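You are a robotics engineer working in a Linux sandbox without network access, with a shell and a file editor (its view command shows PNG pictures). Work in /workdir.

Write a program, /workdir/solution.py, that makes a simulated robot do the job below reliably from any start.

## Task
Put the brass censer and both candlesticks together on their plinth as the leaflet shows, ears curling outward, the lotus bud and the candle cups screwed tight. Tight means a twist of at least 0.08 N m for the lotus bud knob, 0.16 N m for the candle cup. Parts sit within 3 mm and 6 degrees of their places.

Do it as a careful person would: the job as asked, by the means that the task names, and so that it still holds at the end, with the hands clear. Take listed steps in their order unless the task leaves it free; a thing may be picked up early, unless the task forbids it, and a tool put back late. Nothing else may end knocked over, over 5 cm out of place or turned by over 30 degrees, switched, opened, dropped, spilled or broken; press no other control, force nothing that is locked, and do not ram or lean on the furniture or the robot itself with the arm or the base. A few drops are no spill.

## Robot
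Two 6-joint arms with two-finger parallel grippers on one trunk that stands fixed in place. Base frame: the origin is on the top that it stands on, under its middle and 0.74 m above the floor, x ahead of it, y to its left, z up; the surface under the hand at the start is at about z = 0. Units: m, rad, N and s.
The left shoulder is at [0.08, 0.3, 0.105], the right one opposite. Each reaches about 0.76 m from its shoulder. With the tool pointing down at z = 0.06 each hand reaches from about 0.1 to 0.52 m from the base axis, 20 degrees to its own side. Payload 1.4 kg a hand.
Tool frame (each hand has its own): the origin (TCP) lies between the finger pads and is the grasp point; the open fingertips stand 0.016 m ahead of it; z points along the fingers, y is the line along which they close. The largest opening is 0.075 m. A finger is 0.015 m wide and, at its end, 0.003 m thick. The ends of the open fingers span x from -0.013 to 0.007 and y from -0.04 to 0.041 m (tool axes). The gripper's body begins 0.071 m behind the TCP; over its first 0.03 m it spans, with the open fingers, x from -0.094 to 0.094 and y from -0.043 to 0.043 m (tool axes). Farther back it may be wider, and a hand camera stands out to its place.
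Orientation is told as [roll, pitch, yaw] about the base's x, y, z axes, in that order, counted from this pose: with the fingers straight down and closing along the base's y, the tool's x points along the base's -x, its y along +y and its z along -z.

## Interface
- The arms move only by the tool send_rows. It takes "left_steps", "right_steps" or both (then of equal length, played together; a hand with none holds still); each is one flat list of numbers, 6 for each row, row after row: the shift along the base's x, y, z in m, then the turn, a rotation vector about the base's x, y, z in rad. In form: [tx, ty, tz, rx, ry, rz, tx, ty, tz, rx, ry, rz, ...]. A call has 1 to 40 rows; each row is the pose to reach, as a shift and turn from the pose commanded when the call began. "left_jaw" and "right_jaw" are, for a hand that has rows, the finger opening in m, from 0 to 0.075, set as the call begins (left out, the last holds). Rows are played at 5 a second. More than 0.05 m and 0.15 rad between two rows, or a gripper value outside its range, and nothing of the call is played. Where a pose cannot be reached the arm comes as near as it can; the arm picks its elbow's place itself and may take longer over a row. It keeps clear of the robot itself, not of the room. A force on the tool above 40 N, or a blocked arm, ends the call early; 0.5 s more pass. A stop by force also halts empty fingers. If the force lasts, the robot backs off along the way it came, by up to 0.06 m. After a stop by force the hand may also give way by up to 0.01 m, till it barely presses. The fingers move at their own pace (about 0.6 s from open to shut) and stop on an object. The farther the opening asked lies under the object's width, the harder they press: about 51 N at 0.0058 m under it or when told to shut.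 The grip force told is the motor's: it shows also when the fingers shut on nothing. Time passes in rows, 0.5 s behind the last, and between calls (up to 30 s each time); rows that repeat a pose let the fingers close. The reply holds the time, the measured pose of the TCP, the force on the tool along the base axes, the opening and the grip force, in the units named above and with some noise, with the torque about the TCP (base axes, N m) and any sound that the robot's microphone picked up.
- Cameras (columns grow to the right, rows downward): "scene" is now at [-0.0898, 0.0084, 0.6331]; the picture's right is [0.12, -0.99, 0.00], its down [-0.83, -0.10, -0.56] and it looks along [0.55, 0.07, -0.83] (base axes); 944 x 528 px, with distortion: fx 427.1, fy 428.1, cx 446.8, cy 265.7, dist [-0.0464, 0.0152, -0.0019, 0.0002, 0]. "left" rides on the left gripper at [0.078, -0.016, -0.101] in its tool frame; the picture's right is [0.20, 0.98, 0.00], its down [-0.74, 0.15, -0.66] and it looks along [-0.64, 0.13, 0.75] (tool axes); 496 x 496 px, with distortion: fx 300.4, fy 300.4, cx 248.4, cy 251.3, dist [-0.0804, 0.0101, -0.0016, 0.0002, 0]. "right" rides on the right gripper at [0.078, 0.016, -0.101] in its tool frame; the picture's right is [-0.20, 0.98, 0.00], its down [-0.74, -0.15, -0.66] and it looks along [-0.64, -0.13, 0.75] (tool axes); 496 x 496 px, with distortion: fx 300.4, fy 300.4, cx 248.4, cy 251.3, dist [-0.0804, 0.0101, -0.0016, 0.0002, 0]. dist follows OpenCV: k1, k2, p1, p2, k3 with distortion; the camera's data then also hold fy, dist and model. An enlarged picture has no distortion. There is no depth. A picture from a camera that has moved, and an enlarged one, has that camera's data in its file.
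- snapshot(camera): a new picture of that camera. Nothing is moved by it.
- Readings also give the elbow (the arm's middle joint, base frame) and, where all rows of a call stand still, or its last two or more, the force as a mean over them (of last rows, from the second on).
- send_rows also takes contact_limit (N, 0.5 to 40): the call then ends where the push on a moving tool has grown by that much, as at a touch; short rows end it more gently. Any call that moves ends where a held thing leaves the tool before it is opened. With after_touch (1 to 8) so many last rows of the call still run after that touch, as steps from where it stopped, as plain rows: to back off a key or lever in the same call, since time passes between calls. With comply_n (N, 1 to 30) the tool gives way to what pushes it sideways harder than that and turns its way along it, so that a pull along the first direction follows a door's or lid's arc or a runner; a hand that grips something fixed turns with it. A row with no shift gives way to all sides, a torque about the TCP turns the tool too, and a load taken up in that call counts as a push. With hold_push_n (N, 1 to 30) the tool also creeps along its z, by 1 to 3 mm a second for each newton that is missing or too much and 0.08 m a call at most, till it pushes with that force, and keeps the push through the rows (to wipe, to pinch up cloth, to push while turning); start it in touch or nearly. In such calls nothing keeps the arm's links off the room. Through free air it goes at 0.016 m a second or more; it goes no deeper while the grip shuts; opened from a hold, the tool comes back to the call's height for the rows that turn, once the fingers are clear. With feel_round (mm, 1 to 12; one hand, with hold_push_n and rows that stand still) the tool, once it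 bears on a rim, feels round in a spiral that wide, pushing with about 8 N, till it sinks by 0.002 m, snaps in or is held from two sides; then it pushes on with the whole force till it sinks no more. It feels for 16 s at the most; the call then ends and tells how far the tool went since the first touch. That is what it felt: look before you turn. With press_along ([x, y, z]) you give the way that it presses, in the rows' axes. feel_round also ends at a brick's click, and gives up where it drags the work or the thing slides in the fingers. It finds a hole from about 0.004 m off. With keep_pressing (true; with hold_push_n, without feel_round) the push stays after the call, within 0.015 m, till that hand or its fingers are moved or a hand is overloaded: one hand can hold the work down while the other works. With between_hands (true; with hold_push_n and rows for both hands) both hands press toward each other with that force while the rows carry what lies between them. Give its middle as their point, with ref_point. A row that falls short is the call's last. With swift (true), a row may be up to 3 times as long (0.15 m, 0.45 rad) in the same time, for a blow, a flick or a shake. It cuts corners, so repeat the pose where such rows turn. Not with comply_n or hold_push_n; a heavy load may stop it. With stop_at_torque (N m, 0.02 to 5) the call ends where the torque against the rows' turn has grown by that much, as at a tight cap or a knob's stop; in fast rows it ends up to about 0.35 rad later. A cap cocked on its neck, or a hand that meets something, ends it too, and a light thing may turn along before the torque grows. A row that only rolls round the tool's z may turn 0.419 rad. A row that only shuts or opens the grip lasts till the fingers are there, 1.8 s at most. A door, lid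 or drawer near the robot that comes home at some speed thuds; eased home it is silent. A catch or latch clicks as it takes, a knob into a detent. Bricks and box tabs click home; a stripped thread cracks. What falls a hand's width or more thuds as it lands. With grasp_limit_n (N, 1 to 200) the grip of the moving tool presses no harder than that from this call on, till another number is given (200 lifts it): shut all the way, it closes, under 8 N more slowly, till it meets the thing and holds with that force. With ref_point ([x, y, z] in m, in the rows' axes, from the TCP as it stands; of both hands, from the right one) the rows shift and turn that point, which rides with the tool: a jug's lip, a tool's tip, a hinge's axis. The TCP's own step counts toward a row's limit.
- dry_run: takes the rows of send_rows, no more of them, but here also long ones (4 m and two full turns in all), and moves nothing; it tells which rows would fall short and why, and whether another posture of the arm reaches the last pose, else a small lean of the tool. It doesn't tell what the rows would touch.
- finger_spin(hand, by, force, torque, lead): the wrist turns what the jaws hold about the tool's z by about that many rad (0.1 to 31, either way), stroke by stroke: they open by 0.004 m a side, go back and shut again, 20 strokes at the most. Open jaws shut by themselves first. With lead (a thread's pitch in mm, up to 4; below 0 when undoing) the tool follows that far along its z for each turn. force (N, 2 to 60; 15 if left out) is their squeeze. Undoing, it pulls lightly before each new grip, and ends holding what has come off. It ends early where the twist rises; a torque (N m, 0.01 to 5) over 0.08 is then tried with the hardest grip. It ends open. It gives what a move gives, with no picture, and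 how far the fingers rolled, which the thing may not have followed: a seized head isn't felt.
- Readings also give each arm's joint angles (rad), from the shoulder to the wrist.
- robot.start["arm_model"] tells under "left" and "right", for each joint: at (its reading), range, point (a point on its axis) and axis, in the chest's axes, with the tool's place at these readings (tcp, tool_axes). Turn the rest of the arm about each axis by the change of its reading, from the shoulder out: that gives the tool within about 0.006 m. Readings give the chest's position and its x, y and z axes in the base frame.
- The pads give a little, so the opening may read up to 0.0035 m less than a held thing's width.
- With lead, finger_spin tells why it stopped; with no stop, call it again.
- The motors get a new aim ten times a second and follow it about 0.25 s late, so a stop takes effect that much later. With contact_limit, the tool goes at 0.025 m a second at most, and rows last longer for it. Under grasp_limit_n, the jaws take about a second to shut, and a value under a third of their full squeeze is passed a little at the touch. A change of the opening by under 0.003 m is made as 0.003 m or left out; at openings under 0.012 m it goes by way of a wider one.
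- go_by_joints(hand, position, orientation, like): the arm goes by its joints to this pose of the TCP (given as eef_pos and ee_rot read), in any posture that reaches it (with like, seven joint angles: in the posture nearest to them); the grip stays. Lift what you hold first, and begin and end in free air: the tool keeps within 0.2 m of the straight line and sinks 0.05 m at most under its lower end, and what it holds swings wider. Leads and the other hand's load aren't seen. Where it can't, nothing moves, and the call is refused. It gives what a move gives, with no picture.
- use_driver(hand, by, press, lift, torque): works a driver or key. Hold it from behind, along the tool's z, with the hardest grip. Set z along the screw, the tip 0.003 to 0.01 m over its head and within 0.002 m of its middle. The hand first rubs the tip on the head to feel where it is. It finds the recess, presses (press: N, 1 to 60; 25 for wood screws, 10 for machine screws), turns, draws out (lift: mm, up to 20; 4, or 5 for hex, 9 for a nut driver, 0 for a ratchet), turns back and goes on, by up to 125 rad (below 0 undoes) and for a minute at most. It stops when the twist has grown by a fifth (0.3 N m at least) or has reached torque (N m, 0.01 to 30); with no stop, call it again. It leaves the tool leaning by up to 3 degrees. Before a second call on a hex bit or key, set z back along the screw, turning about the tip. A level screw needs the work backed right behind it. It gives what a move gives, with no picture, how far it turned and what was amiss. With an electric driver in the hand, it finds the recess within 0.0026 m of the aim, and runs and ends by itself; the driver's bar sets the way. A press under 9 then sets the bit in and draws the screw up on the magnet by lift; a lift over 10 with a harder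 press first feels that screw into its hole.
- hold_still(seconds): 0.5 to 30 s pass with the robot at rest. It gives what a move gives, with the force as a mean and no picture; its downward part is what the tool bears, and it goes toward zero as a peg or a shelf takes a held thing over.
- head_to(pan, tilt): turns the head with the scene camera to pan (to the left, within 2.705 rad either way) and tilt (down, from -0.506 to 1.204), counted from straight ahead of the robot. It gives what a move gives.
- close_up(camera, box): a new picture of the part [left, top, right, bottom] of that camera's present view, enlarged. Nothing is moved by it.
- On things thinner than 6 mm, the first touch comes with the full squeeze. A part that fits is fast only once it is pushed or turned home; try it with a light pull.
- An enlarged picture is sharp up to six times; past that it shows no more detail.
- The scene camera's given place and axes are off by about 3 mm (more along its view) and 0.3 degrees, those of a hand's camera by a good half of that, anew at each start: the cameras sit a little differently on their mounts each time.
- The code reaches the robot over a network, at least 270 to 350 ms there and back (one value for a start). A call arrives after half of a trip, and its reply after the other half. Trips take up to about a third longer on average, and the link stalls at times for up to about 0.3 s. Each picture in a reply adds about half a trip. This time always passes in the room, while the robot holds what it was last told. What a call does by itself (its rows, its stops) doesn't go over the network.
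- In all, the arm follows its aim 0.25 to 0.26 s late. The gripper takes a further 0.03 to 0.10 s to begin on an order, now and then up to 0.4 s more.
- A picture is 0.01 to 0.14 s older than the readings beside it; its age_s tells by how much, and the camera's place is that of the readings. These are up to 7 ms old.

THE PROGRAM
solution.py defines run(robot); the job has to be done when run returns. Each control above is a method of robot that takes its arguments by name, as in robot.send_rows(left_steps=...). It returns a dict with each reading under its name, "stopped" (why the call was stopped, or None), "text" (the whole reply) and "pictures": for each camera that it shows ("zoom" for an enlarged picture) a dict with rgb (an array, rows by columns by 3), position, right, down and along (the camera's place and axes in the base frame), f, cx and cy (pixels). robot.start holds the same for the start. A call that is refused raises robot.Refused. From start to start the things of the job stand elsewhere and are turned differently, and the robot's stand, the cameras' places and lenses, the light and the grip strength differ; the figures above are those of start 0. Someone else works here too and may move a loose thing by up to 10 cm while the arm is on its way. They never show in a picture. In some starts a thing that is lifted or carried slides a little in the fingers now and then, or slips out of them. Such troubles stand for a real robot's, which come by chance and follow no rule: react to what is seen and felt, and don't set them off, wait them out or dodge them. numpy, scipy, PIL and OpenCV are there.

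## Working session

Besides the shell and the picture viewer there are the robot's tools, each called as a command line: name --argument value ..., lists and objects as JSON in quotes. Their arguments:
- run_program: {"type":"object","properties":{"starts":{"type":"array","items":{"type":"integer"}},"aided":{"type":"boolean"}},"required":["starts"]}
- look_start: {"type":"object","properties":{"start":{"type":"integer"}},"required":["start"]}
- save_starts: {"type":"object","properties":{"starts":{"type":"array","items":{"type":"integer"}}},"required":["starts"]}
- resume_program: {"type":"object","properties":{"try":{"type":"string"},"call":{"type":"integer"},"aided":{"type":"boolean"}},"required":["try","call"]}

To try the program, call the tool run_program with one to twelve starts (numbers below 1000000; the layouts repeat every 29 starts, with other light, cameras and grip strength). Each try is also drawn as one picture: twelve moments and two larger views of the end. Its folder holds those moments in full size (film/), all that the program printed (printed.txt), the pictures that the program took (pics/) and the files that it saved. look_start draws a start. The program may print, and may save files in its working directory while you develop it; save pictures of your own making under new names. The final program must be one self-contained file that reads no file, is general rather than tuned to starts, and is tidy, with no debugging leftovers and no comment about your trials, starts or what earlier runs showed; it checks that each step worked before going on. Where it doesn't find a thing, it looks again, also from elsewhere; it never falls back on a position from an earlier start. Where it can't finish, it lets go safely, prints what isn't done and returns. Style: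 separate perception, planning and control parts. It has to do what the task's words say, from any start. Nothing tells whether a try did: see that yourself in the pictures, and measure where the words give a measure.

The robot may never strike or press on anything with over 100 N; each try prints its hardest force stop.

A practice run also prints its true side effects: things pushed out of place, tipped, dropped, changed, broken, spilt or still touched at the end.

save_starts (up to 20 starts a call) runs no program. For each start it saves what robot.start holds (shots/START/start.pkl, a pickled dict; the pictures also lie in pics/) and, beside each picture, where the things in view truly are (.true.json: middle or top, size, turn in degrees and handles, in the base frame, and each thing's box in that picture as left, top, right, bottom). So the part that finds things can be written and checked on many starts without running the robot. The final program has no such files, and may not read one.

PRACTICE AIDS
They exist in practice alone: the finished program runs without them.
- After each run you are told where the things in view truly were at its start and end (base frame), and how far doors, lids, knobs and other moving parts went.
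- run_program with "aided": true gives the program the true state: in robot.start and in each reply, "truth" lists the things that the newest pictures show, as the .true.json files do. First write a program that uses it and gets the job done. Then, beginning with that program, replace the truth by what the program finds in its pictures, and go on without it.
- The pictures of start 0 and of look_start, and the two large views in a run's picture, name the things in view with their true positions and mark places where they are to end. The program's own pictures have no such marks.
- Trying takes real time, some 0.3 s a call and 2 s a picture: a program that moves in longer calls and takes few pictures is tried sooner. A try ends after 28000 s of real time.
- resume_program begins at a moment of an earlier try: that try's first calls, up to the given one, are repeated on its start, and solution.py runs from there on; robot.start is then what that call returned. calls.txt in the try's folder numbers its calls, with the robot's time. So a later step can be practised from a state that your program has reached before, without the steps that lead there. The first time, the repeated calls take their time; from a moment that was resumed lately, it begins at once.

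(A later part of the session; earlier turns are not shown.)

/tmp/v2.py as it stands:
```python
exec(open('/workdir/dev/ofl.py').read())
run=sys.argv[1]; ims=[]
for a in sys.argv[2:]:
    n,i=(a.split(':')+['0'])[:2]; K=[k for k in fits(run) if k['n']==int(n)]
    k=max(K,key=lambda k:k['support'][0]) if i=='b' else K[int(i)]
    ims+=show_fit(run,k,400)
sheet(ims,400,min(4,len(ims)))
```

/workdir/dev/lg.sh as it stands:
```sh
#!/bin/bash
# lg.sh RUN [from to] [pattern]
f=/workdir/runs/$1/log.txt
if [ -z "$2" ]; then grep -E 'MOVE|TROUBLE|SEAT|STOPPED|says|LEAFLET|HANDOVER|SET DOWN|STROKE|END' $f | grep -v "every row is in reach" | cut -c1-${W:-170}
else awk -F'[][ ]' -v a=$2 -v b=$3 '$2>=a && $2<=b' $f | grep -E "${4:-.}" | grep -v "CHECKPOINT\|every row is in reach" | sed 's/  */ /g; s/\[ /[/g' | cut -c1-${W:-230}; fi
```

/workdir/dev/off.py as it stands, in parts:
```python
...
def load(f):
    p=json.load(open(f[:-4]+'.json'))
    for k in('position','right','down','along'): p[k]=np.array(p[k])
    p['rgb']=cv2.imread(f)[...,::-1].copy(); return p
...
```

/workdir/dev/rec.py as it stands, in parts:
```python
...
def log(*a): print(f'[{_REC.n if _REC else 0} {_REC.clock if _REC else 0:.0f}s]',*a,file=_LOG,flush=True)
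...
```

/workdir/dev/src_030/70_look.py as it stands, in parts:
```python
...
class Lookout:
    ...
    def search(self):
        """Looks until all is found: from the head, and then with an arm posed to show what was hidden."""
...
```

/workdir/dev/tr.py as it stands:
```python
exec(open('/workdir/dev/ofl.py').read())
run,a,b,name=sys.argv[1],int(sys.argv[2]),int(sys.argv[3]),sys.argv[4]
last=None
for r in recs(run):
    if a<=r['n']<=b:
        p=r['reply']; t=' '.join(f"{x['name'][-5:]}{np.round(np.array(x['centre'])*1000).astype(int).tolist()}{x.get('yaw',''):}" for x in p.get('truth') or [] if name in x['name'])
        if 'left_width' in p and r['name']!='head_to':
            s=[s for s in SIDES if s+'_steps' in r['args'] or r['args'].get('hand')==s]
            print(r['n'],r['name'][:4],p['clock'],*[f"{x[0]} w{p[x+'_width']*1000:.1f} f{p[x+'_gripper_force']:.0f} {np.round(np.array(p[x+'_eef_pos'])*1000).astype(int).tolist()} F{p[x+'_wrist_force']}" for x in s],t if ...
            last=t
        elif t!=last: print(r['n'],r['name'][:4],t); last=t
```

```bash
cd /workdir && cat src/23_scene.py | sed -n 1,125p; grep -n "class Mover" -A125 src/60_drive.py | cut -d- -f2- 
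```

```text
# =============================================================================
# Models: the state of the work
# =============================================================================

class Body:
    """A shape at a pose, with the covariance of that pose; for a body in a hand, of its pose in that hand."""

    hand, times_taken = None, 0

    def __init__(self, shape, pose, doubt=None):
        self.shape, self.pose, self.doubt = shape, pose, doubt
        self.shown = self.support = self.evidence = 0.0
        self.borne_out = np.zeros(0)

    @property
    def middle(self):
        return apply(self.pose, self.shape.middle)

    @property
    def box(self):
        return apply(self.pose, self.shape.box)


def post_under(part):
    """The piece of the ear block that a part stands in, as a list of one or none."""
    if part.shape is not EAR or lean_of(part.pose) > 15 * DEG or part.pose[2, 3] > 15 * MM:
        return []
    return [Body(EAR_POST, standing(*part.pose[:2, 3], 0, yaw_of(part.pose)))]


class Seat:
    """A place for a part: on the part in a base seat, or with no base on the table.

    entry is how far the part goes into or onto its base, the last of it by a thread, if any.
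    twist (N m) is how tight it is screwed.
    """

    def __init__(self, shape, base=None, offset=np.eye(4), entry=0.0, thread=0.0, twist=0.0):
        self.shape, self.base, self.offset, self.entry = shape, base, offset, entry
        self.thread, self.twist = thread, twist
        self.part, self.tight = None, False

    @property
    def pose(self):
        return self.raised(0.0)

    def raised(self, height):
        return (self.base.part.pose if self.base else np.eye(4)) @ shift(z=height) @ self.offset

    @property
    def play(self):
        """How far off a part may be and still go in."""
        return 1.4 * MM if self.base and self.base.shape is PLINTH else 0.8 * MM

    @property
    def done(self):
        return self.part is not None and (self.tight or not self.twist)

    def rests_on(self, other):
        return self is other or (self.base is not None and self.base.rests_on(other))

    def error(self, part):
        """How far a part is from this seat: sideways, in height, and in angle."""
        local = inverse(self.pose) @ part.pose
        period = self.shape.period
        yaw = abs((yaw_of(local) + period / 2) % period - period / 2) if period else 0.0
        return norm(local[:2, 3]), local[2, 3], max(lean_of(local), yaw)

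    def takes(self, part):
        """Whether a part sits here; a screwed one may still be at the start of its thread."""
        aside, height, angle = self.error(part)
        upright = lean_of(part.pose) < (2.2 if self.base.shape is PLINTH else 5) * DEG
        return aside < 5 * MM and -3 * MM < height < 2.2 * MM + self.thread and angle < 6 * DEG and upright


def leaflet_steps(plinth):
    """The seats of the finished set, in the steps that the leaflet shows."""
    feet = [Seat(FOOT, plinth, shift(sign * RING_OFFSET, 0, PLINTH_TOP), 5 * MM) for sign in (-1, 1)]
    stand = Seat(STAND, plinth, shift(z=PLINTH_TOP), 5 * MM)
    bowl = Seat(BOWL, stand, shift(z=45 * MM), 10 * MM)
    lid = Seat(LID, bowl, shift(z=68 * MM), 7 * MM)
    knob = Seat(KNOB, lid, shift(z=35 * MM), 8 * MM, 6.2 * MM, 0.08)
    ears = [Seat(EAR, bowl, turn(2, side) @ shift(SOCKET_OFFSET, 0, 29.5 * MM), 22 * MM) for side in (0, np.pi)]
    on_rods = [[Seat(shape, foot, shift(z=height * MM), FOOT.high[2] - height * MM, *screw) for foot in feet]
               for shape, height, *screw in ((STEM, 35.7), (PAN, 85.7), (NECK, 101.7), (CUP, 139.7, 4.2 * MM, 0.16))]
    return [[stand], feet, [bowl], [lid], [knob], ears] + on_rods


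class Grip:
    """A part in one hand: the hold that it is gripped by, and its pose in the tool's frame.

    anchor is that pose as it was best measured since the part last slid, and anchored_by how well.
    """

    anchor, anchored_by = None, 0

    def __init__(self, side, part, hold, pose):
        self.side, self.part, self.hold, self.pose = side, part, hold, pose

    @property
    def bite(self):
        """How far the part reaches in between the pads."""
        x, y, z = apply(self.pose, self.part.shape.clusters[0][2]).T
        inward = np.min([FINGER_END - z, 7 * MM - x, x + 7 * MM + 0.8 * (FINGER_END - z)], 0)
        return inward[abs(y) > self.hold.width / 2 - 2.5 * MM].max(initial=0.0)


class Scene:
    """What is known of the things on the table."""

    def __init__(self):
        self.plinth = Seat(PLINTH)
        self.steps = leaflet_steps(self.plinth)
        self.seats = sum(self.steps, [])
        self.loose, self.fixtures, self.grip = [], [], None
        self.table = None

    def note_table(self):
        """Takes the area between the things found and the robot's stand as sure to be table."""
        points = [body.middle[:2] for body in self.things()] + [(0, 0.3), (0, -0.3)]
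        self.table = ConvexHull(points).equations

    def parts(self):
        """All parts that are known, wherever they are."""
        return self.loose + [seat.part for seat in self.seats if seat.part] + ([self.grip.part] if self.grip else [])
224:class Mover:
    """Takes the arms through free air."""

    def __init__(self, driver, scene, rng):
        self.driver, self.scene, self.rng = driver, scene, rng

    def grip(self, side):
        return self.scene.grip if self.scene.grip and self.scene.grip.side == side else None

    def bodies(self, side):
        """An arm as it stands, with the part in its hand."""
        frames, grip = self.driver.frames(side), self.grip(side)
        if grip:
            grip.part.pose = frames[6] @ grip.pose
        return robot_bodies(side, frames, self.driver.width(side)) + ([grip.part] if grip else [])

    def obstacles(self, side):
        return self.scene.things() + self.bodies(OTHER[side])

    def gaps(self, side, q):
        return clearance(self.driver.arms[side], q, self.driver.width(side), self.obstacles(side), self.grip(side))

    def backed_off(self, side, tool):
        """A pose back along the fingers from a tool pose, as far as the joints and the things around allow."""
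        arm, shares = self.driver.arms[side], np.array([1, 0.75, 0.5, 0.25, 0])
        ways = tool @ np.array([shift(z=-share * BACK_OFF) for share in shares])
        q = arm.solve(ways)
        roomy = (arm.margin(q) > JOINT_MARGIN) & (self.gaps(side, np.nan_to_num(q)) > 0)
        return ways[np.argmax(4 * (arm.margin(q) > 0) + 2 * (shares >= 0.5) + roomy)]

    def route(self, side, goal, jaw=0.0):
        """Postures, close together, along a clear way to a goal."""
        start = self.driver.q[side]
        if np.isnan(goal).any():
            raise Trouble(f"the {side} arm does not reach there")
        corners = Router(self.driver.arms[side], start, goal, max(jaw, self.driver.width(side)), self.obstacles(side),
                         self.grip(side), self.scene.floor()).route(self.rng)
        if corners is None:
            self.back_out(side)
            raise Trouble(f"the {side} arm has no clear way")
        return np.concatenate([np.linspace(a, b, 11)[1:] for a, b in zip([start, *corners], corners)])

    def follow(self, side, route, jaw=None):
        grip = self.grip(side)
        self.check(side, self.driver.swing(side, route, 0.028 if grip else 0.038, jaw))

    def check(self, side, stopped=None):
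        """Raises Trouble if the gripped part has left its hand, or an arm's move was stopped."""
        grip, let_slip = self.scene.grip, self.grip(side) and "left the tool" in str(stopped)
        if let_slip or (grip and self.driver.width(grip.side) < 0.35 * grip.hold.width):
            self.scene.forget(grip.part)
            self.driver.payload[grip.side] = 0.0
            raise Trouble(f"the {grip.part.shape.name} slipped out of the fingers")
        if stopped:
            raise Trouble(f"the {side} arm was stopped: {stopped}")

    def back_out(self, side):
        """Frees an arm that stands too close to something, by a short way up and back."""
        q = self.driver.q[side][None]
        postures = waypoints_near(self.driver.arms[side], q, 60, self.rng)
        if self.gaps(side, q)[0] < LEAST_GAP / 2 and len(postures):
            gaps = sum(share * self.gaps(side, q + share * (postures - q)) for share in (0.25, 0.5, 1))
            self.follow(side, postures[gaps.argmax()])

    def travel(self, side, goal, jaw=None):
        if abs(self.driver.q[side] - goal).max() > 0.03:
            self.follow(side, self.route(side, goal, jaw or 0.0), jaw)

    def rise(self, side):
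        """Takes a hand up above all parts by a short way."""
        arm, q = self.driver.arms[side], self.driver.q[side]
        if self.driver.pose(side)[2, 3] > 0.21:
            return
        postures = waypoints_between(arm, np.array([q, q]), 200, 0.7, self.rng)
        postures = postures[(arm.forward(postures)[:, 2, 3] > 0.22) & (self.gaps(side, postures) > 0.02)]
        if len(postures):
            self.travel(side, postures[norm((postures - q) * JOINT_WEIGHTS).argmin()])

    def park(self, side):
        if self.scene.missing():
            self.rise(side)
        self.travel(side, parked(self.driver.arms[side]))
```

```bash
cd /workdir && W=210 dev/lg.sh 030_start60 746 900 | grep -v "settle\|scan\|CHECK" | grep -v "grip p.*NONE" | cut -c1-190 | awk 'NR>22' | head -64
```

```text
[799 1408s] down 75 [-0. -1. 0.1 0. 0. 0.1]
[800 1410s] down 45 [-0.9 -1.1 1.2 0.1 -0.2 -0.1]
[801 1413s] down 15 [-0.6 -1.6 2.6 0.2 -0.2 0. ]
[802 1415s] home [-0.7 -2.2 0.4 -0.2 -0.1 0.1] [-0.3, 1.2, 1.5]
[807 1420s] inspect stem [-0.1 -0.5 -0. 0.7 -0.1 -0. ] 0.79 134:0.82,134:0.77 ERR[0.6 0.8 0.2] | stack [0. -0.7 0. 0. -0. -0. ] 0.68 72:0.56,72:0.81 cam[0.6 -0. -0.9]
[807 1420s] inspect stem [-0.1 -0.4 -0. 0.9 -0.2 -0.2] 0.79 135:0.82,135:0.77 ERR[0.6 0.7 0.2] | stack [-0. -0.8 0. 0. -0. -0. ] 0.69 72:0.56,72:0.81 cam[0.6 0. -0.9]
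[807 1420s] SEAT fluted stem [0.3 -0. 0.7] 0.7
[807 1420s] MOVE drip pan [0.512 0.566 0. ] left 0 30 1.0 (True, array([0.19 , 0.344, 0.106]))
[814 1436s] locate p pan [-0.5 -1.1 0.5 -0. 0. -0.3] 0.86 80:0.87,175:0.86 ERR[0.4 1.7 0.5] cam[1.2 0.1 -1.5]
[817 1441s] at grasp [0.5 -0.4 0.7 0. -0.3 -0.2]
[818 1443s] shut 0.0227 58.5
[819 1445s] lifted [0.3 0.2 -3.5 -0.1 0.3 0.1] 0.0227
[821 1445s] grip p pan [-0.2 -1.2 0.7 -0.1 0.1 -0.1] 0.88 66:0.88,157:0.88 ERR[0.1 1.6 1. ] cam[0.3 -0.3 0.1]
[825 1454s] watch right [0.01 -0.15 0.09]
[829 1462s] grip p pan [0.9 -0.8 -0.9 -0.5 -0.2 -0. ] 0.68 88:0.89,123:0.88,194:0.47 ERR[-0.2 -0.8 2.8] | stack [-0.4 -0.5 0. 0. 0. -0. ] 0.83 102:0.85,125:0.84,87:0.80 cam[0.8 -0.2 -0.8] ca
[829 1462s] grip p pan [1. -0.7 -1. -0.5 -0.2 0. ] 0.69 88:0.88,122:0.88,194:0.48 ERR[-0.1 -0.8 2.7] | stack [-0.4 -0.6 0.1 0. 0. -0. ] 0.83 102:0.84,122:0.84,89:0.81 cam[1. 0.1 -1. ] cam[-0
[829 1462s] grip p pan [1.1 -0.2 3.6 0.2 -0.1 -0.1] 0.67 89:0.88,122:0.88,193:0.43 ERR[0. -0.4 2.3] | stack [-0.3 -0.5 0. 0. 0. -0. ] 0.82 100:0.84,124:0.83,88:0.79 cam[1. -0.2 -1.3] cam[-0.
[829 1462s] grip p pan [3.7 2.5 -3.1 -0.7 -0.1 0.1] 0.67 91:0.87,123:0.88,195:0.45 ERR[-1. -1.9 4.3] | stack [-0.3 -0.3 -0. 0. 0. 0. ] 0.83 103:0.84,124:0.84,87:0.81 cam[0.6 -0. 0. ] cam[-0.
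[829 1462s] grip p pan [0.7 -0.7 -2.3 -0.3 -1.8 0.2] 0.32 88:0.38,136:0.19,203:0.39 ERR[0.2 0.2 3.2] | stack [-0.4 -0.5 0. 0. 0. -0. ] 0.83 108:0.85,143:0.83,86:0.80 cam[0.8 -0.1 -1.7] cam[-
[829 1462s] grip p pan [4.8 4.1 -2.7 1.2 -1. 0.2] 0.52 86:0.81,123:0.59,197:0.36 ERR[-3. -4.3 5.8] | stack [-0.1 -0.2 -0. 0. 0. -0. ] 0.82 101:0.83,126:0.84,86:0.80 cam[1.2 0.5 0.3] cam[-0.1
[829 1462s] grip p pan [-1.8 -4. -4. -1. 0.1 0. ] 0.64 88:0.82,130:0.69,193:0.52 ERR[0.4 0. 2.8] | stack [-0.3 -0.5 0. 0. 0. -0. ] 0.83 103:0.85,126:0.83,89:0.80 cam[0.9 -0.4 -1.2] cam[-0.3 
[829 1462s] grip p pan [1. -0.7 -0.2 0.1 -0.3 -0.1] 0.17 122:0.13,155:0.11,195:0.25 ERR[-2. -3.1 3. ] | stack [-0.1 -0.3 -0. 0. 0. 0. ] 0.77 148:0.73,155:0.78,89:0.80 cam[0.6 -0.6 -0.1] cam[
[829 1462s] grip p pan [0.8 -0.6 0.6 0.7 -0.3 -0.4] 0.23 98:0.14,128:0.19,202:0.29 ERR[2.4 2.5 3.9] | stack [-0.2 -0.3 -0. 0. 0. 0. ] 0.77 149:0.73,151:0.79,87:0.81 cam[0.5 -0.6 0. ] cam[0.1
[829 1462s] grip p pan [4. 2. -1. 1.5 -1.3 0.2] 0.45 89:0.75,123:0.40,208:0.36 ERR[-2.3 -4.5 2.5] | stack [-0.1 -0.2 -0. 0. 0. -0. ] 0.82 99:0.83,125:0.83,87:0.80 cam[1.2 -0.3 0.7] cam[-0. 0
[829 1462s] grip p pan [0.7 -0.9 0.8 0. -0.3 0.1] 0.26 94:0.17,111:0.22,206:0.33 ERR[5.2 5.8 2.7] | stack [-0.2 -0.3 0. 0. 0. 0. ] 0.77 147:0.73,153:0.79,88:0.80 cam[0.6 -0.6 -0.4] cam[0.1 -
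[829 1462s] grip p pan [-1.4 -3.5 2.5 0.4 -1.3 0.2] 0.26 90:0.22,145:0.19,216:0.31 ERR[-5.4 -7.1 9.7] | stack [-0.3 -0.3 -0. 0. 0. 0. ] 0.80 117:0.83,153:0.78,88:0.79 cam[0.4 -0.8 -0.6] cam[
[829 1462s] doubt [(115, 2.31, 0.11), (116, 2.3, 0.11)] False 1.7
[836 1471s] grip p pan [-0.2 0.1 -0.3 0.1 -0.1 0.1] 0.69 87:0.89,120:0.88,168:0.44 ERR[-0.2 -1.2 3.5] | stack [-0.1 -0.5 0. 0. -0. -0. ] 0.78 117:0.71,109:0.85,93:0.79 cam[-0.2 0.2 -0.2] cam
[836 1471s] grip p pan [-0.2 0.1 -0.3 0.1 -0.1 0.1] 0.68 87:0.89,119:0.88,166:0.43 ERR[-0.1 -1.2 3.4] | stack [-0.1 -0.5 0.1 0. -0. -0. ] 0.78 116:0.72,110:0.85,93:0.78 cam[-0.2 0.2 -0.2] ca
[836 1471s] grip p pan [-0.3 0.1 4.8 0.2 -0.1 0.1] 0.68 89:0.88,117:0.88,167:0.43 ERR[-0.2 -1.2 3.6] | stack [-0.1 -0.4 0. 0. -0. -0. ] 0.79 111:0.72,109:0.85,93:0.79 cam[-0.3 0.1 -0. ] cam[
[836 1471s] grip p pan [0.6 1.1 -2.7 0.2 -0.1 0.1] 0.68 85:0.89,118:0.88,167:0.44 ERR[-0.3 -1.4 3.6] | stack [-0.1 -0.5 -0. 0. -0. -0. ] 0.79 113:0.71,109:0.86,93:0.80 cam[-0.2 0.3 -0.2] cam
[836 1471s] grip p pan [4.5 6.1 -1.8 0.4 0. 0.2] 0.68 87:0.89,118:0.88,166:0.42 ERR[-0.6 -1.7 4. ] | stack [-0.1 -0.3 0. 0. 0. -0. ] 0.79 113:0.71,107:0.86,93:0.80 cam[-0.2 0.4 -0.2] cam[0.2
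[836 1471s] grip p pan [-1.4 -2.1 -3.6 -0.4 -0.9 0.3] 0.28 92:0.31,153:0.11,194:0.40 ERR[-0.4 -1.9 -0.3] | stack [-0.1 -0.4 0. 0. 0. -0. ] 0.79 128:0.74,135:0.82,75:0.81 cam[-0.2 -0. 0.1] ca
[836 1471s] grip p pan [-2.8 -3.1 -3.7 -0.9 0.4 0. ] 0.61 90:0.85,123:0.69,178:0.44 ERR[0.6 -0.2 3.1] | stack [-0.2 -0.5 0. 0. -0. -0. ] 0.79 113:0.72,116:0.85,93:0.79 cam[-0.1 0.2 -0.6] cam
[836 1471s] grip p pan [3.2 3. 2.7 1.5 -0.3 0.6] 0.41 80:0.58,117:0.52,201:0.28 ERR[-4.9 -8.6 9.7] | stack [0.2 0. 0.2 0. -0. -0. ] 0.77 112:0.66,109:0.84,95:0.80 cam[0.1 0.2 1.3] cam[0.4 0.
[836 1471s] grip p pan [-0.4 -1.2 -3.4 0.9 -1.6 0.2] 0.26 97:0.28,162:0.08,194:0.39 ERR[-2.4 -4.9 1.4] | stack [-0.1 -0.4 0. 0. 0. -0. ] 0.78 129:0.73,141:0.79,75:0.81 cam[-0.2 -0.1 -0.3] ca
[836 1471s] grip p pan [-0.1 0.4 -0.3 0.2 -0.2 0.1] 0.13 67:0.10,148:0.09,173:0.18 ERR[2.8 2.7 1.8] | stack [-0.1 -0.3 0. 0. 0. -0. ] 0.73 169:0.64,143:0.80,64:0.81 cam[-0.3 0.1 -0.1] cam[0.
[836 1471s] grip p pan [0. 0. -0.1 0.3 -0.3 -0. ] 0.16 122:0.10,149:0.11,175:0.25 ERR[-1. -2.6 1.1] | stack [-0.1 -0.3 0. 0. 0. -0. ] 0.74 159:0.67,143:0.80,61:0.81 cam[-0.4 -0. -0. ] cam[0.
[836 1471s] grip p pan [-2.3 -4.2 -0.1 0.7 -0.9 0.5] 0.33 91:0.74,139:0.16,220:0.27 ERR[-5.5 -9.4 9.3] | stack [-0.2 -0.5 -0. 0. -0. 0. ] 0.77 116:0.69,133:0.81,93:0.80 cam[-0.6 -0.6 -0.7] c
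[836 1471s] doubt [(100, 2.14, 0.14), (100, 2.14, 0.14)] False 0.7
[836 1471s] miss [-0.4 1. 3. 0.3 -0.4 0.1] 0.0227
[840 1476s] grip p pan [-0.3 -0.2 0.6 0.4 -0.3 0. ] 0.68 88:0.88,112:0.87,171:0.45 ERR[0.2 -1.5 3.2] | stack [0. -0.3 -0. 0. 0. -0. ] 0.78 114:0.71,110:0.85,94:0.80 cam[-0.4 0.2 0.6] cam[-0.
[840 1476s] grip p pan [-0. -0.6 0.5 0.2 -0.1 0.1] 0.67 87:0.88,111:0.87,172:0.44 ERR[0.1 -1.7 3.3] | stack [0. -0.4 0. 0. 0. -0. ] 0.79 114:0.71,108:0.85,94:0.80 cam[-0.2 0.3 0.5] cam[-0.1 
[840 1476s] grip p pan [0.5 0.6 3.8 0.2 0.4 0.1] 0.64 89:0.88,114:0.88,164:0.33 ERR[0.8 -0.5 1.6] | stack [-0. -0.4 -0. 0. 0. -0. ] 0.78 114:0.71,105:0.85,94:0.79 cam[-0.1 0.3 -0.1] cam[-0. 
[840 1476s] grip p pan [3.2 3.5 -2.9 0.3 -0.2 0.4] 0.69 88:0.88,114:0.87,170:0.46 ERR[-0.2 -1.9 3.6] | stack [0. -0.3 0. 0. 0. 0. ] 0.78 113:0.71,106:0.86,95:0.80 cam[-0.2 0.4 0.5] cam[0. -0
[840 1476s] grip p pan [3. 2.6 -1.7 1. 0.6 0.8] 0.28 76:0.22,112:0.18,171:0.37 ERR[-4.5 -8.1 4.4] | stack [0.1 -0. 0. 0. -0. 0. ] 0.76 106:0.66,91:0.84,95:0.79 cam[0.1 0.2 0.1] cam[0.1 0.1 0
[840 1476s] grip p pan [-0.7 -1.5 -3.6 0.2 -0.1 -0. ] 0.67 87:0.88,113:0.87,172:0.44 ERR[0.1 -1.7 3.3] | stack [0. -0.4 0. 0. 0. -0. ] 0.78 114:0.71,109:0.85,94:0.80 cam[-0.3 0.3 0.5] cam[-0
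[840 1476s] grip p pan [-0.4 -2.2 -4.6 0.5 -0.4 0.1] 0.29 95:0.38,149:0.10,195:0.39 ERR[-1.7 -5. -1.1] | stack [0.1 -0.3 -0.1 0. 0. -0. ] 0.78 117:0.73,128:0.82,78:0.80 cam[-0. 0.2 0.1] cam[
[840 1476s] grip p pan [-3.2 -3.5 2.2 -0.3 -0.1 0.2] 0.22 90:0.21,144:0.14,194:0.28 ERR[-0.3 -1. 6.1] | stack [0.1 -0.3 -0. 0. 0. 0. ] 0.75 136:0.71,146:0.77,89:0.80 cam[-0.2 0.1 0.1] cam[0.
[840 1476s] grip p pan [-0.1 0.4 -0.1 0.4 -0.3 0. ] 0.18 114:0.09,146:0.18,177:0.24 ERR[0.7 0.2 1.6] | stack [0.1 -0.3 -0. 0. 0. -0. ] 0.74 163:0.67,144:0.79,67:0.81 cam[-0.1 0.4 0.2] cam[0.
[840 1476s] grip p pan [1. 1.6 3.1 0.8 -0.4 -0. ] 0.20 91:0.21,150:0.14,197:0.25 ERR[-3.2 -4.8 8. ] | stack [0. -0.3 -0. 0. 0. -0. ] 0.74 137:0.70,160:0.74,86:0.80 cam[-0.1 0.4 0. ] cam[0. -
[840 1476s] grip p pan [-3.6 -4.6 -1.7 -0.9 1.3 0. ] 0.59 88:0.87,112:0.66,152:0.37 ERR[0.4 -0.9 4.2] | stack [0. -0.3 -0. 0. 0. -0. ] 0.79 119:0.72,105:0.85,95:0.79 cam[-0.3 0.2 0.1] cam[0.
[840 1476s] grip p pan [1.5 1.8 -1.4 -0.3 0. -0.1] 0.24 90:0.15,158:0.17,184:0.36 ERR[7. 7.4 -0.2] | stack [0.1 -0.4 -0. 0. 0. -0. ] 0.73 160:0.68,158:0.74,77:0.80 cam[0. 0.4 -0. ] cam[0. 0.
[840 1476s] doubt [(96, 2.13, 0.14), (106, 2.12, 0.12)] False 1.7
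[840 1476s] miss [-0.1 -0. 3.7 -0. -0.2 -0. ] 0.0227
[841 1482s] down 55 [-0.4 0.1 0.6 -0.1 0.1 -0.2]
[842 1485s] down 25 [-0.3 -0.6 0.3 -0. -0.2 0. ]
[843 1487s] home [-0.3 -0.6 3.6 0.1 -1. -0.4] [-2.9, 1.5, 7.3]
[849 1492s] inspect p pan [0.5 1.6 1.5 0.2 0.8 0.1] 0.75 81:0.85,120:0.87,177:0.63 ERR[-0.1 0.1 1.7] | stack [0.5 -0.3 0.1 -0.1 -0.1 0. ] 0.59 46:0.52,104:0.45,85:0.80 cam[0.7 0.7 -1.1] cam[
[849 1492s] inspect p pan [0.4 1.1 3. 0.4 0.3 -0.2] 0.83 80:0.85,118:0.87,175:0.81 ERR[-0.3 -0.5 3.2] | stack [0.5 -0.5 0.1 -0.1 -0.1 -0. ] 0.50 48:0.40,103:0.43,81:0.64 cam[0.5 0.6 -0.2] ca
[849 1492s] SEAT drip pan [1.7 3. 0.5] 0.5
[849 1492s] TROUBLE the drip pan does not sit right
[849 1492s] MOVE drip pan [0.19 0.344 0.109] right 0 75 0.8 (True, array([0.19 , 0.342, 0.106]))
[855 1502s] locate p pan [-0.6 -1.1 0.6 0.9 0.9 -0. ] 0.54 56:0.79,182:0.46 ERR[-0.7 -1.7 3.9] cam[-0.2 0.3 -0.7]
```

```bash
cd /workdir && python3 dev/tr.py 030_start60 836 850 pan | cut -c1-200; grep -E " cal | level " runs/030_start60/log.txt | cut -c1-400; python3 /tmp/v2.py 030_start60 836:0 849:0 849:1
```

```text
836 clos p pan[189, 345, 176]-150.0 p pan[593, -68, 8]-56.0
837 send 1476.5 l w22.7 f59 [192, 340, 188] F[-0.1, -0.4, -0.9] p pan[189, 344, 177]-150.0 p pan[593, -68, 8]-56.0
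841 send 1482.3 l w22.7 f59 [192, 340, 178] F[-0.2, 0.8, -0.4] p pan[190, 344, 166]-150.0 p pan[593, -68, 8]-56.0
842 send 1484.6 l w22.7 f59 [192, 339, 147] F[-0.1, 1.5, 0.2] p pan[190, 343, 135]-150.0 p pan[593, -68, 8]-56.0
843 send 1487.0 l w22.7 f59 [192, 339, 125] F[-2.9, 1.5, 7.3] p pan[190, 344, 114]-150.0 p pan[593, -68, 8]-56.0
844 send 1488.3 l w22.7 f59 [192, 339, 125] F[-2.1, 1.5, -2.0] 
845 send 1490.2 l w40.9 f0 [191, 340, 125] F[0.1, -0.4, -1.0] 
846 send 1492.0 l w40.9 f0 [179, 324, 158] F[-1.0, 1.1, -1.6] 
850 send 1497.5 l w40.9 f0 [150, 625, 268] F[0.1, 0.0, -1.6] 
[65 111s] cal [240 308 262 308 175 264 181 270 199 200 237  67 113 141  57 228 180  20   5  52  22   5   8  55 107  60  59   0  17]
[104 179s] level [ 0.   0.  -0.1  0.2  0.2  0. ] rest [ 0.7 -1.4  1.  -1.4 -3.3  0.   2.4 -0.2  0.3] [2.1 1.8 1.4 2.2 3.1 1.  3.4 1.2 1.1]
```

View /tmp/m.png

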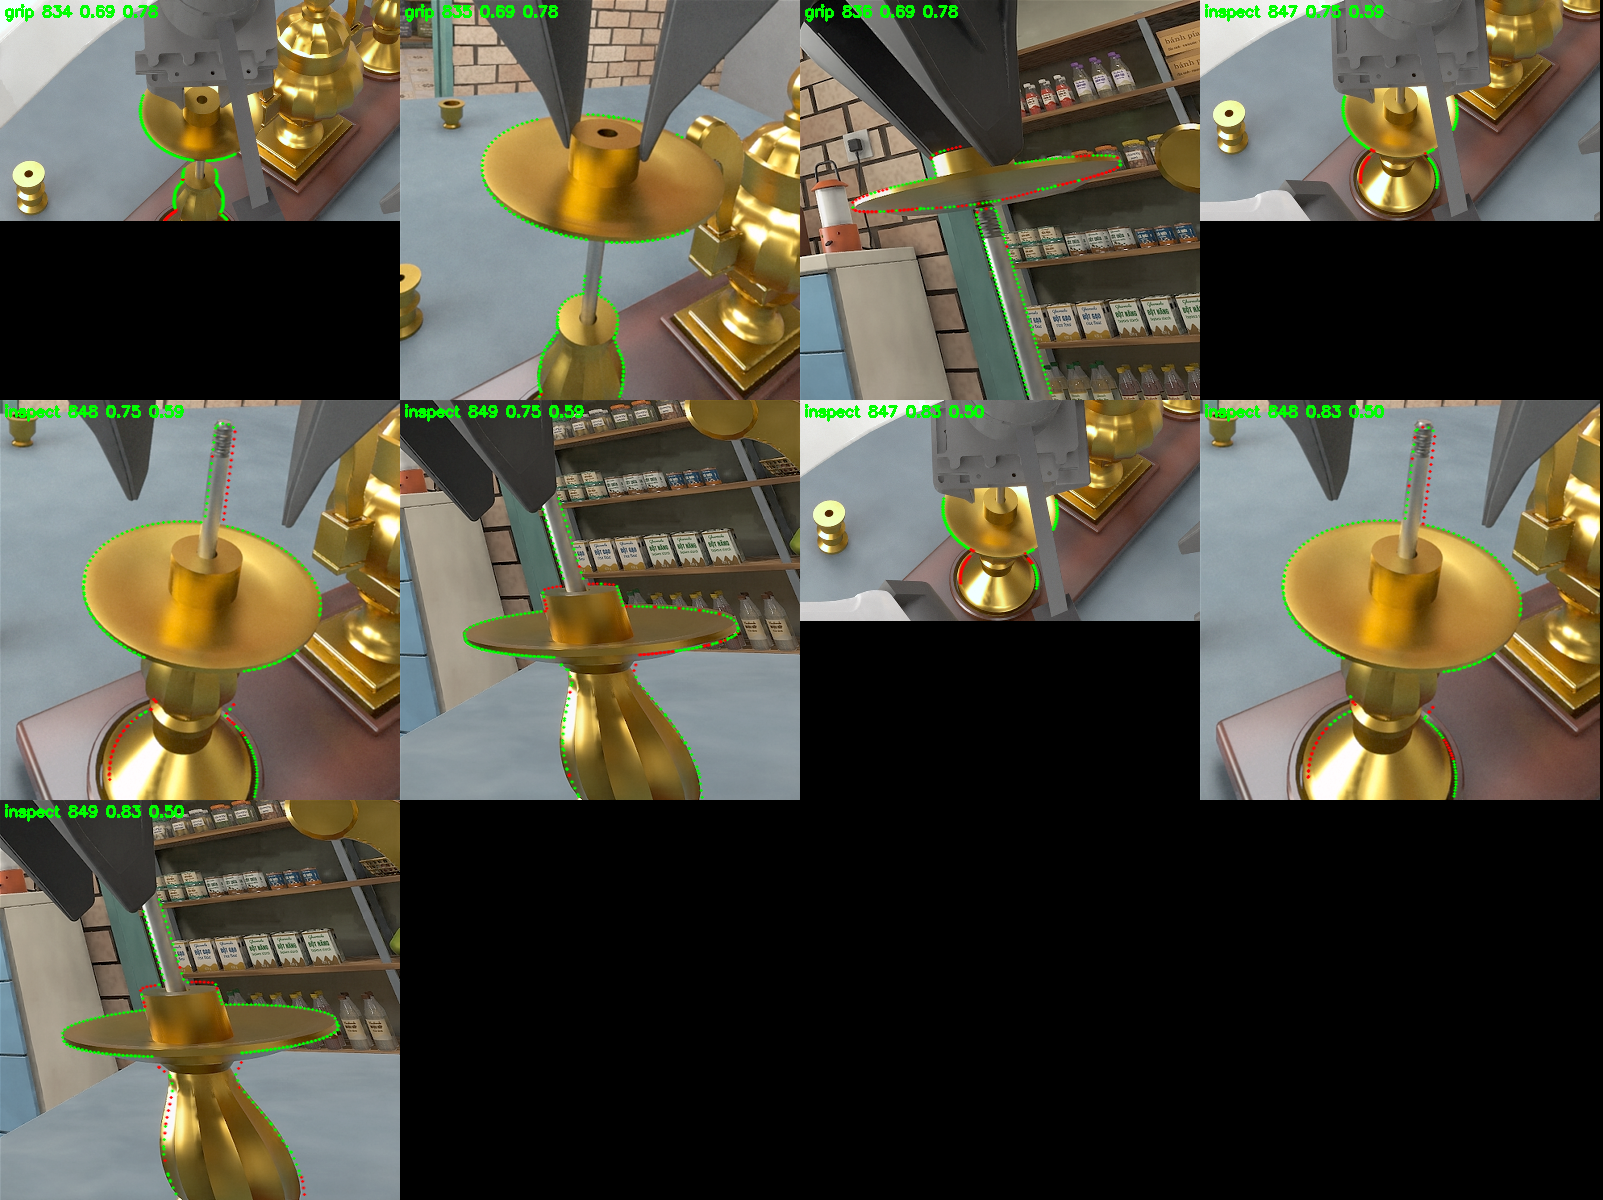

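```bash
cd /workdir && python3 - <<'EOF'
import re,glob,collections,numpy as np
D=collections.defaultdict(list); E=collections.defaultdict(list)
for f in glob.glob('runs/02[678]_*/log.txt')+glob.glob('runs/030_*/log.txt'):
    last=None
    for l in open(f):
        m=re.search(r'SEAT (.*?) \[(.*?)\]',l)
        if m: D[m[1]].append([float(x) for x in m[2].split()])
        m=re.search(r'(grip|inspect|locate) +(.{5}) \[.*?\] ([\d.]+) (\S+) ERR\[(.*?)\]',l)
        if m and float(m[3])>0.72 and l.split(']')[0]!=last:
            last=l.split(']')[0]
            try: E[m[1],m[2]].append([float(x) for x in m[5].split()])
            except: pass
for k,v in D.items(): v=np.array(v); print(k,len(v),'height pct',np.percentile(v[:,1],[1,10,50,90,99]).round(1),'aside',np.percentile(v[:,0],[50,99]).round(1))
for k,v in sorted(E.items()): v=np.array(v); print(k,len(v),np.percentile(v[:,2],[10,50,90]).round(1))
EOF
grep -h "pan" start0/pics/*.true.json 2>/dev/null | head -3; python3 - <<'EOF'
import json,glob
f=sorted(glob.glob('/workdir/shots/*/pics/*scene.true.json'))[0]
d=json.load(open(f)); d=d if isinstance(d,list) else d.get('things',d)
for t in d: print({k:v for k,v in t.items() if k in('name','size')})
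EOF
```

```text
censer stand 40 height pct [-0.4 -0.2  0.1  0.3  1. ] aside [1.  1.7]
candlestick foot 79 height pct [-0.8 -0.1  0.2  0.3  0.5] aside [0.8 2.5]
censer bowl 39 height pct [-0.2 -0.   0.1  0.2  0.4] aside [0.7 1.6]
censer lid 39 height pct [-0.2 -0.1  0.   0.1  0.1] aside [0.6 1.1]
lotus bud 274 height pct [-0.4  0.1  1.8  6.1  6.3] aside [0.2 0.6]
censer ear 70 height pct [-0.2 -0.   0.2  0.4  0.9] aside [1.  2.1]
fluted stem 64 height pct [-0.5 -0.3 -0.   0.2  0.3] aside [0.5 2.7]
drip pan 62 height pct [0.3 0.6 0.7 1.  2.1] aside [0.5 1.7]
plain neck 61 height pct [-1.1 -0.8 -0.6 -0.4 -0.1] aside [0.5 1.6]
candle cup 375 height pct [-1.  -0.5  0.7  3.6  3.9] aside [0.5 1.2]
('grip', ' bowl') 184 [-0.1  0.4  1. ]
('grip', ' foot') 323 [-0.6  0.6  1.4]
('grip', ' neck') 217 [-0.9 -0.2  0.6]
('grip', ' stem') 282 [-0.3  0.4  1.3]
('grip', 'e cup') 158 [-0.4  0.1  0.6]
('grip', 'p pan') 204 [0.3 1.4 2. ]
('grip', 'r ear') 480 [-1.3  0.1  1.2]
('grip', 'r lid') 156 [-0.1  0.4  0.9]
('grip', 's bud') 206 [-0.2  0.6  1.2]
('grip', 'stand') 185 [-0.4  0.4  2.6]
('inspect', ' bowl') 39 [-0.   0.1  0.2]
('inspect', ' foot') 76 [0.4 0.7 0.9]
('inspect', ' neck') 61 [-0.6 -0.4 -0.2]
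('inspect', ' stem') 63 [-0.1  0.2  0.3]
('inspect', 'e cup') 213 [-0.8 -0.2  0.2]
('inspect', 'p pan') 62 [0.8 0.9 1.2]
('inspect', 'r ear') 70 [-1.8 -1.5 -1.3]
('inspect', 'r lid') 35 [-0.1  0.   0.1]
('inspect', 's bud') 253 [0.  0.6 1. ]
('inspect', 'stand') 40 [-0.2  0.1  0.3]
('locate', ' bowl') 40 [-0.5 -0.3 -0.1]
('locate', ' foot') 81 [-0.1  0.1  0.2]
('locate', ' neck') 63 [-0.1  0.1  0.2]
('locate', ' stem') 66 [-0.   0.1  0.2]
('locate', 'e cup') 43 [0.  0.1 0.4]
('locate', 'p pan') 63 [0.1 0.2 0.3]
('locate', 'r ear') 75 [-1.8 -1.2 -0.7]
('locate', 'r lid') 39 [-0.5 -0.3 -0.1]
('locate', 's bud') 78 [-0.7  0.3  1.6]
('locate', 'stand') 41 [-0.6 -0.5 -0.4]
{'name': 'altar plinth', 'size': [0.36, 0.11, 0.025]}
{'name': 'censer stand', 'size': [0.08, 0.056, 0.055]}
{'name': 'censer bowl', 'size': [0.123, 0.088, 0.075]}
{'name': 'censer ear', 'size': [0.035, 0.01, 0.084]}
{'name': 'censer ear', 'size': [0.035, 0.01, 0.084]}
{'name': 'censer lid', 'size': [0.057, 0.057, 0.043]}
{'name': 'candlestick foot', 'size': [0.058, 0.058, 0.148]}
{'name': 'fluted stem', 'size': [0.037, 0.037, 0.05]}
{'name': 'drip pan', 'size': [0.08, 0.08, 0.016]}
{'name': 'candlestick foot', 'size': [0.058, 0.058, 0.148]}
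{'name': 'drip pan', 'size': [0.08, 0.08, 0.016]}
{'name': 'plain neck', 'size': [0.025, 0.025, 0.038]}
{'name': 'lotus bud knob', 'size': [0.025, 0.025, 0.04]}
{'name': 'candle cup', 'size': [0.034, 0.034, 0.034]}
{'name': 'candle cup', 'size': [0.034, 0.034, 0.034]}
{'name': 'ear block', 'size': [0.056, 0.075, 0.026]}
```

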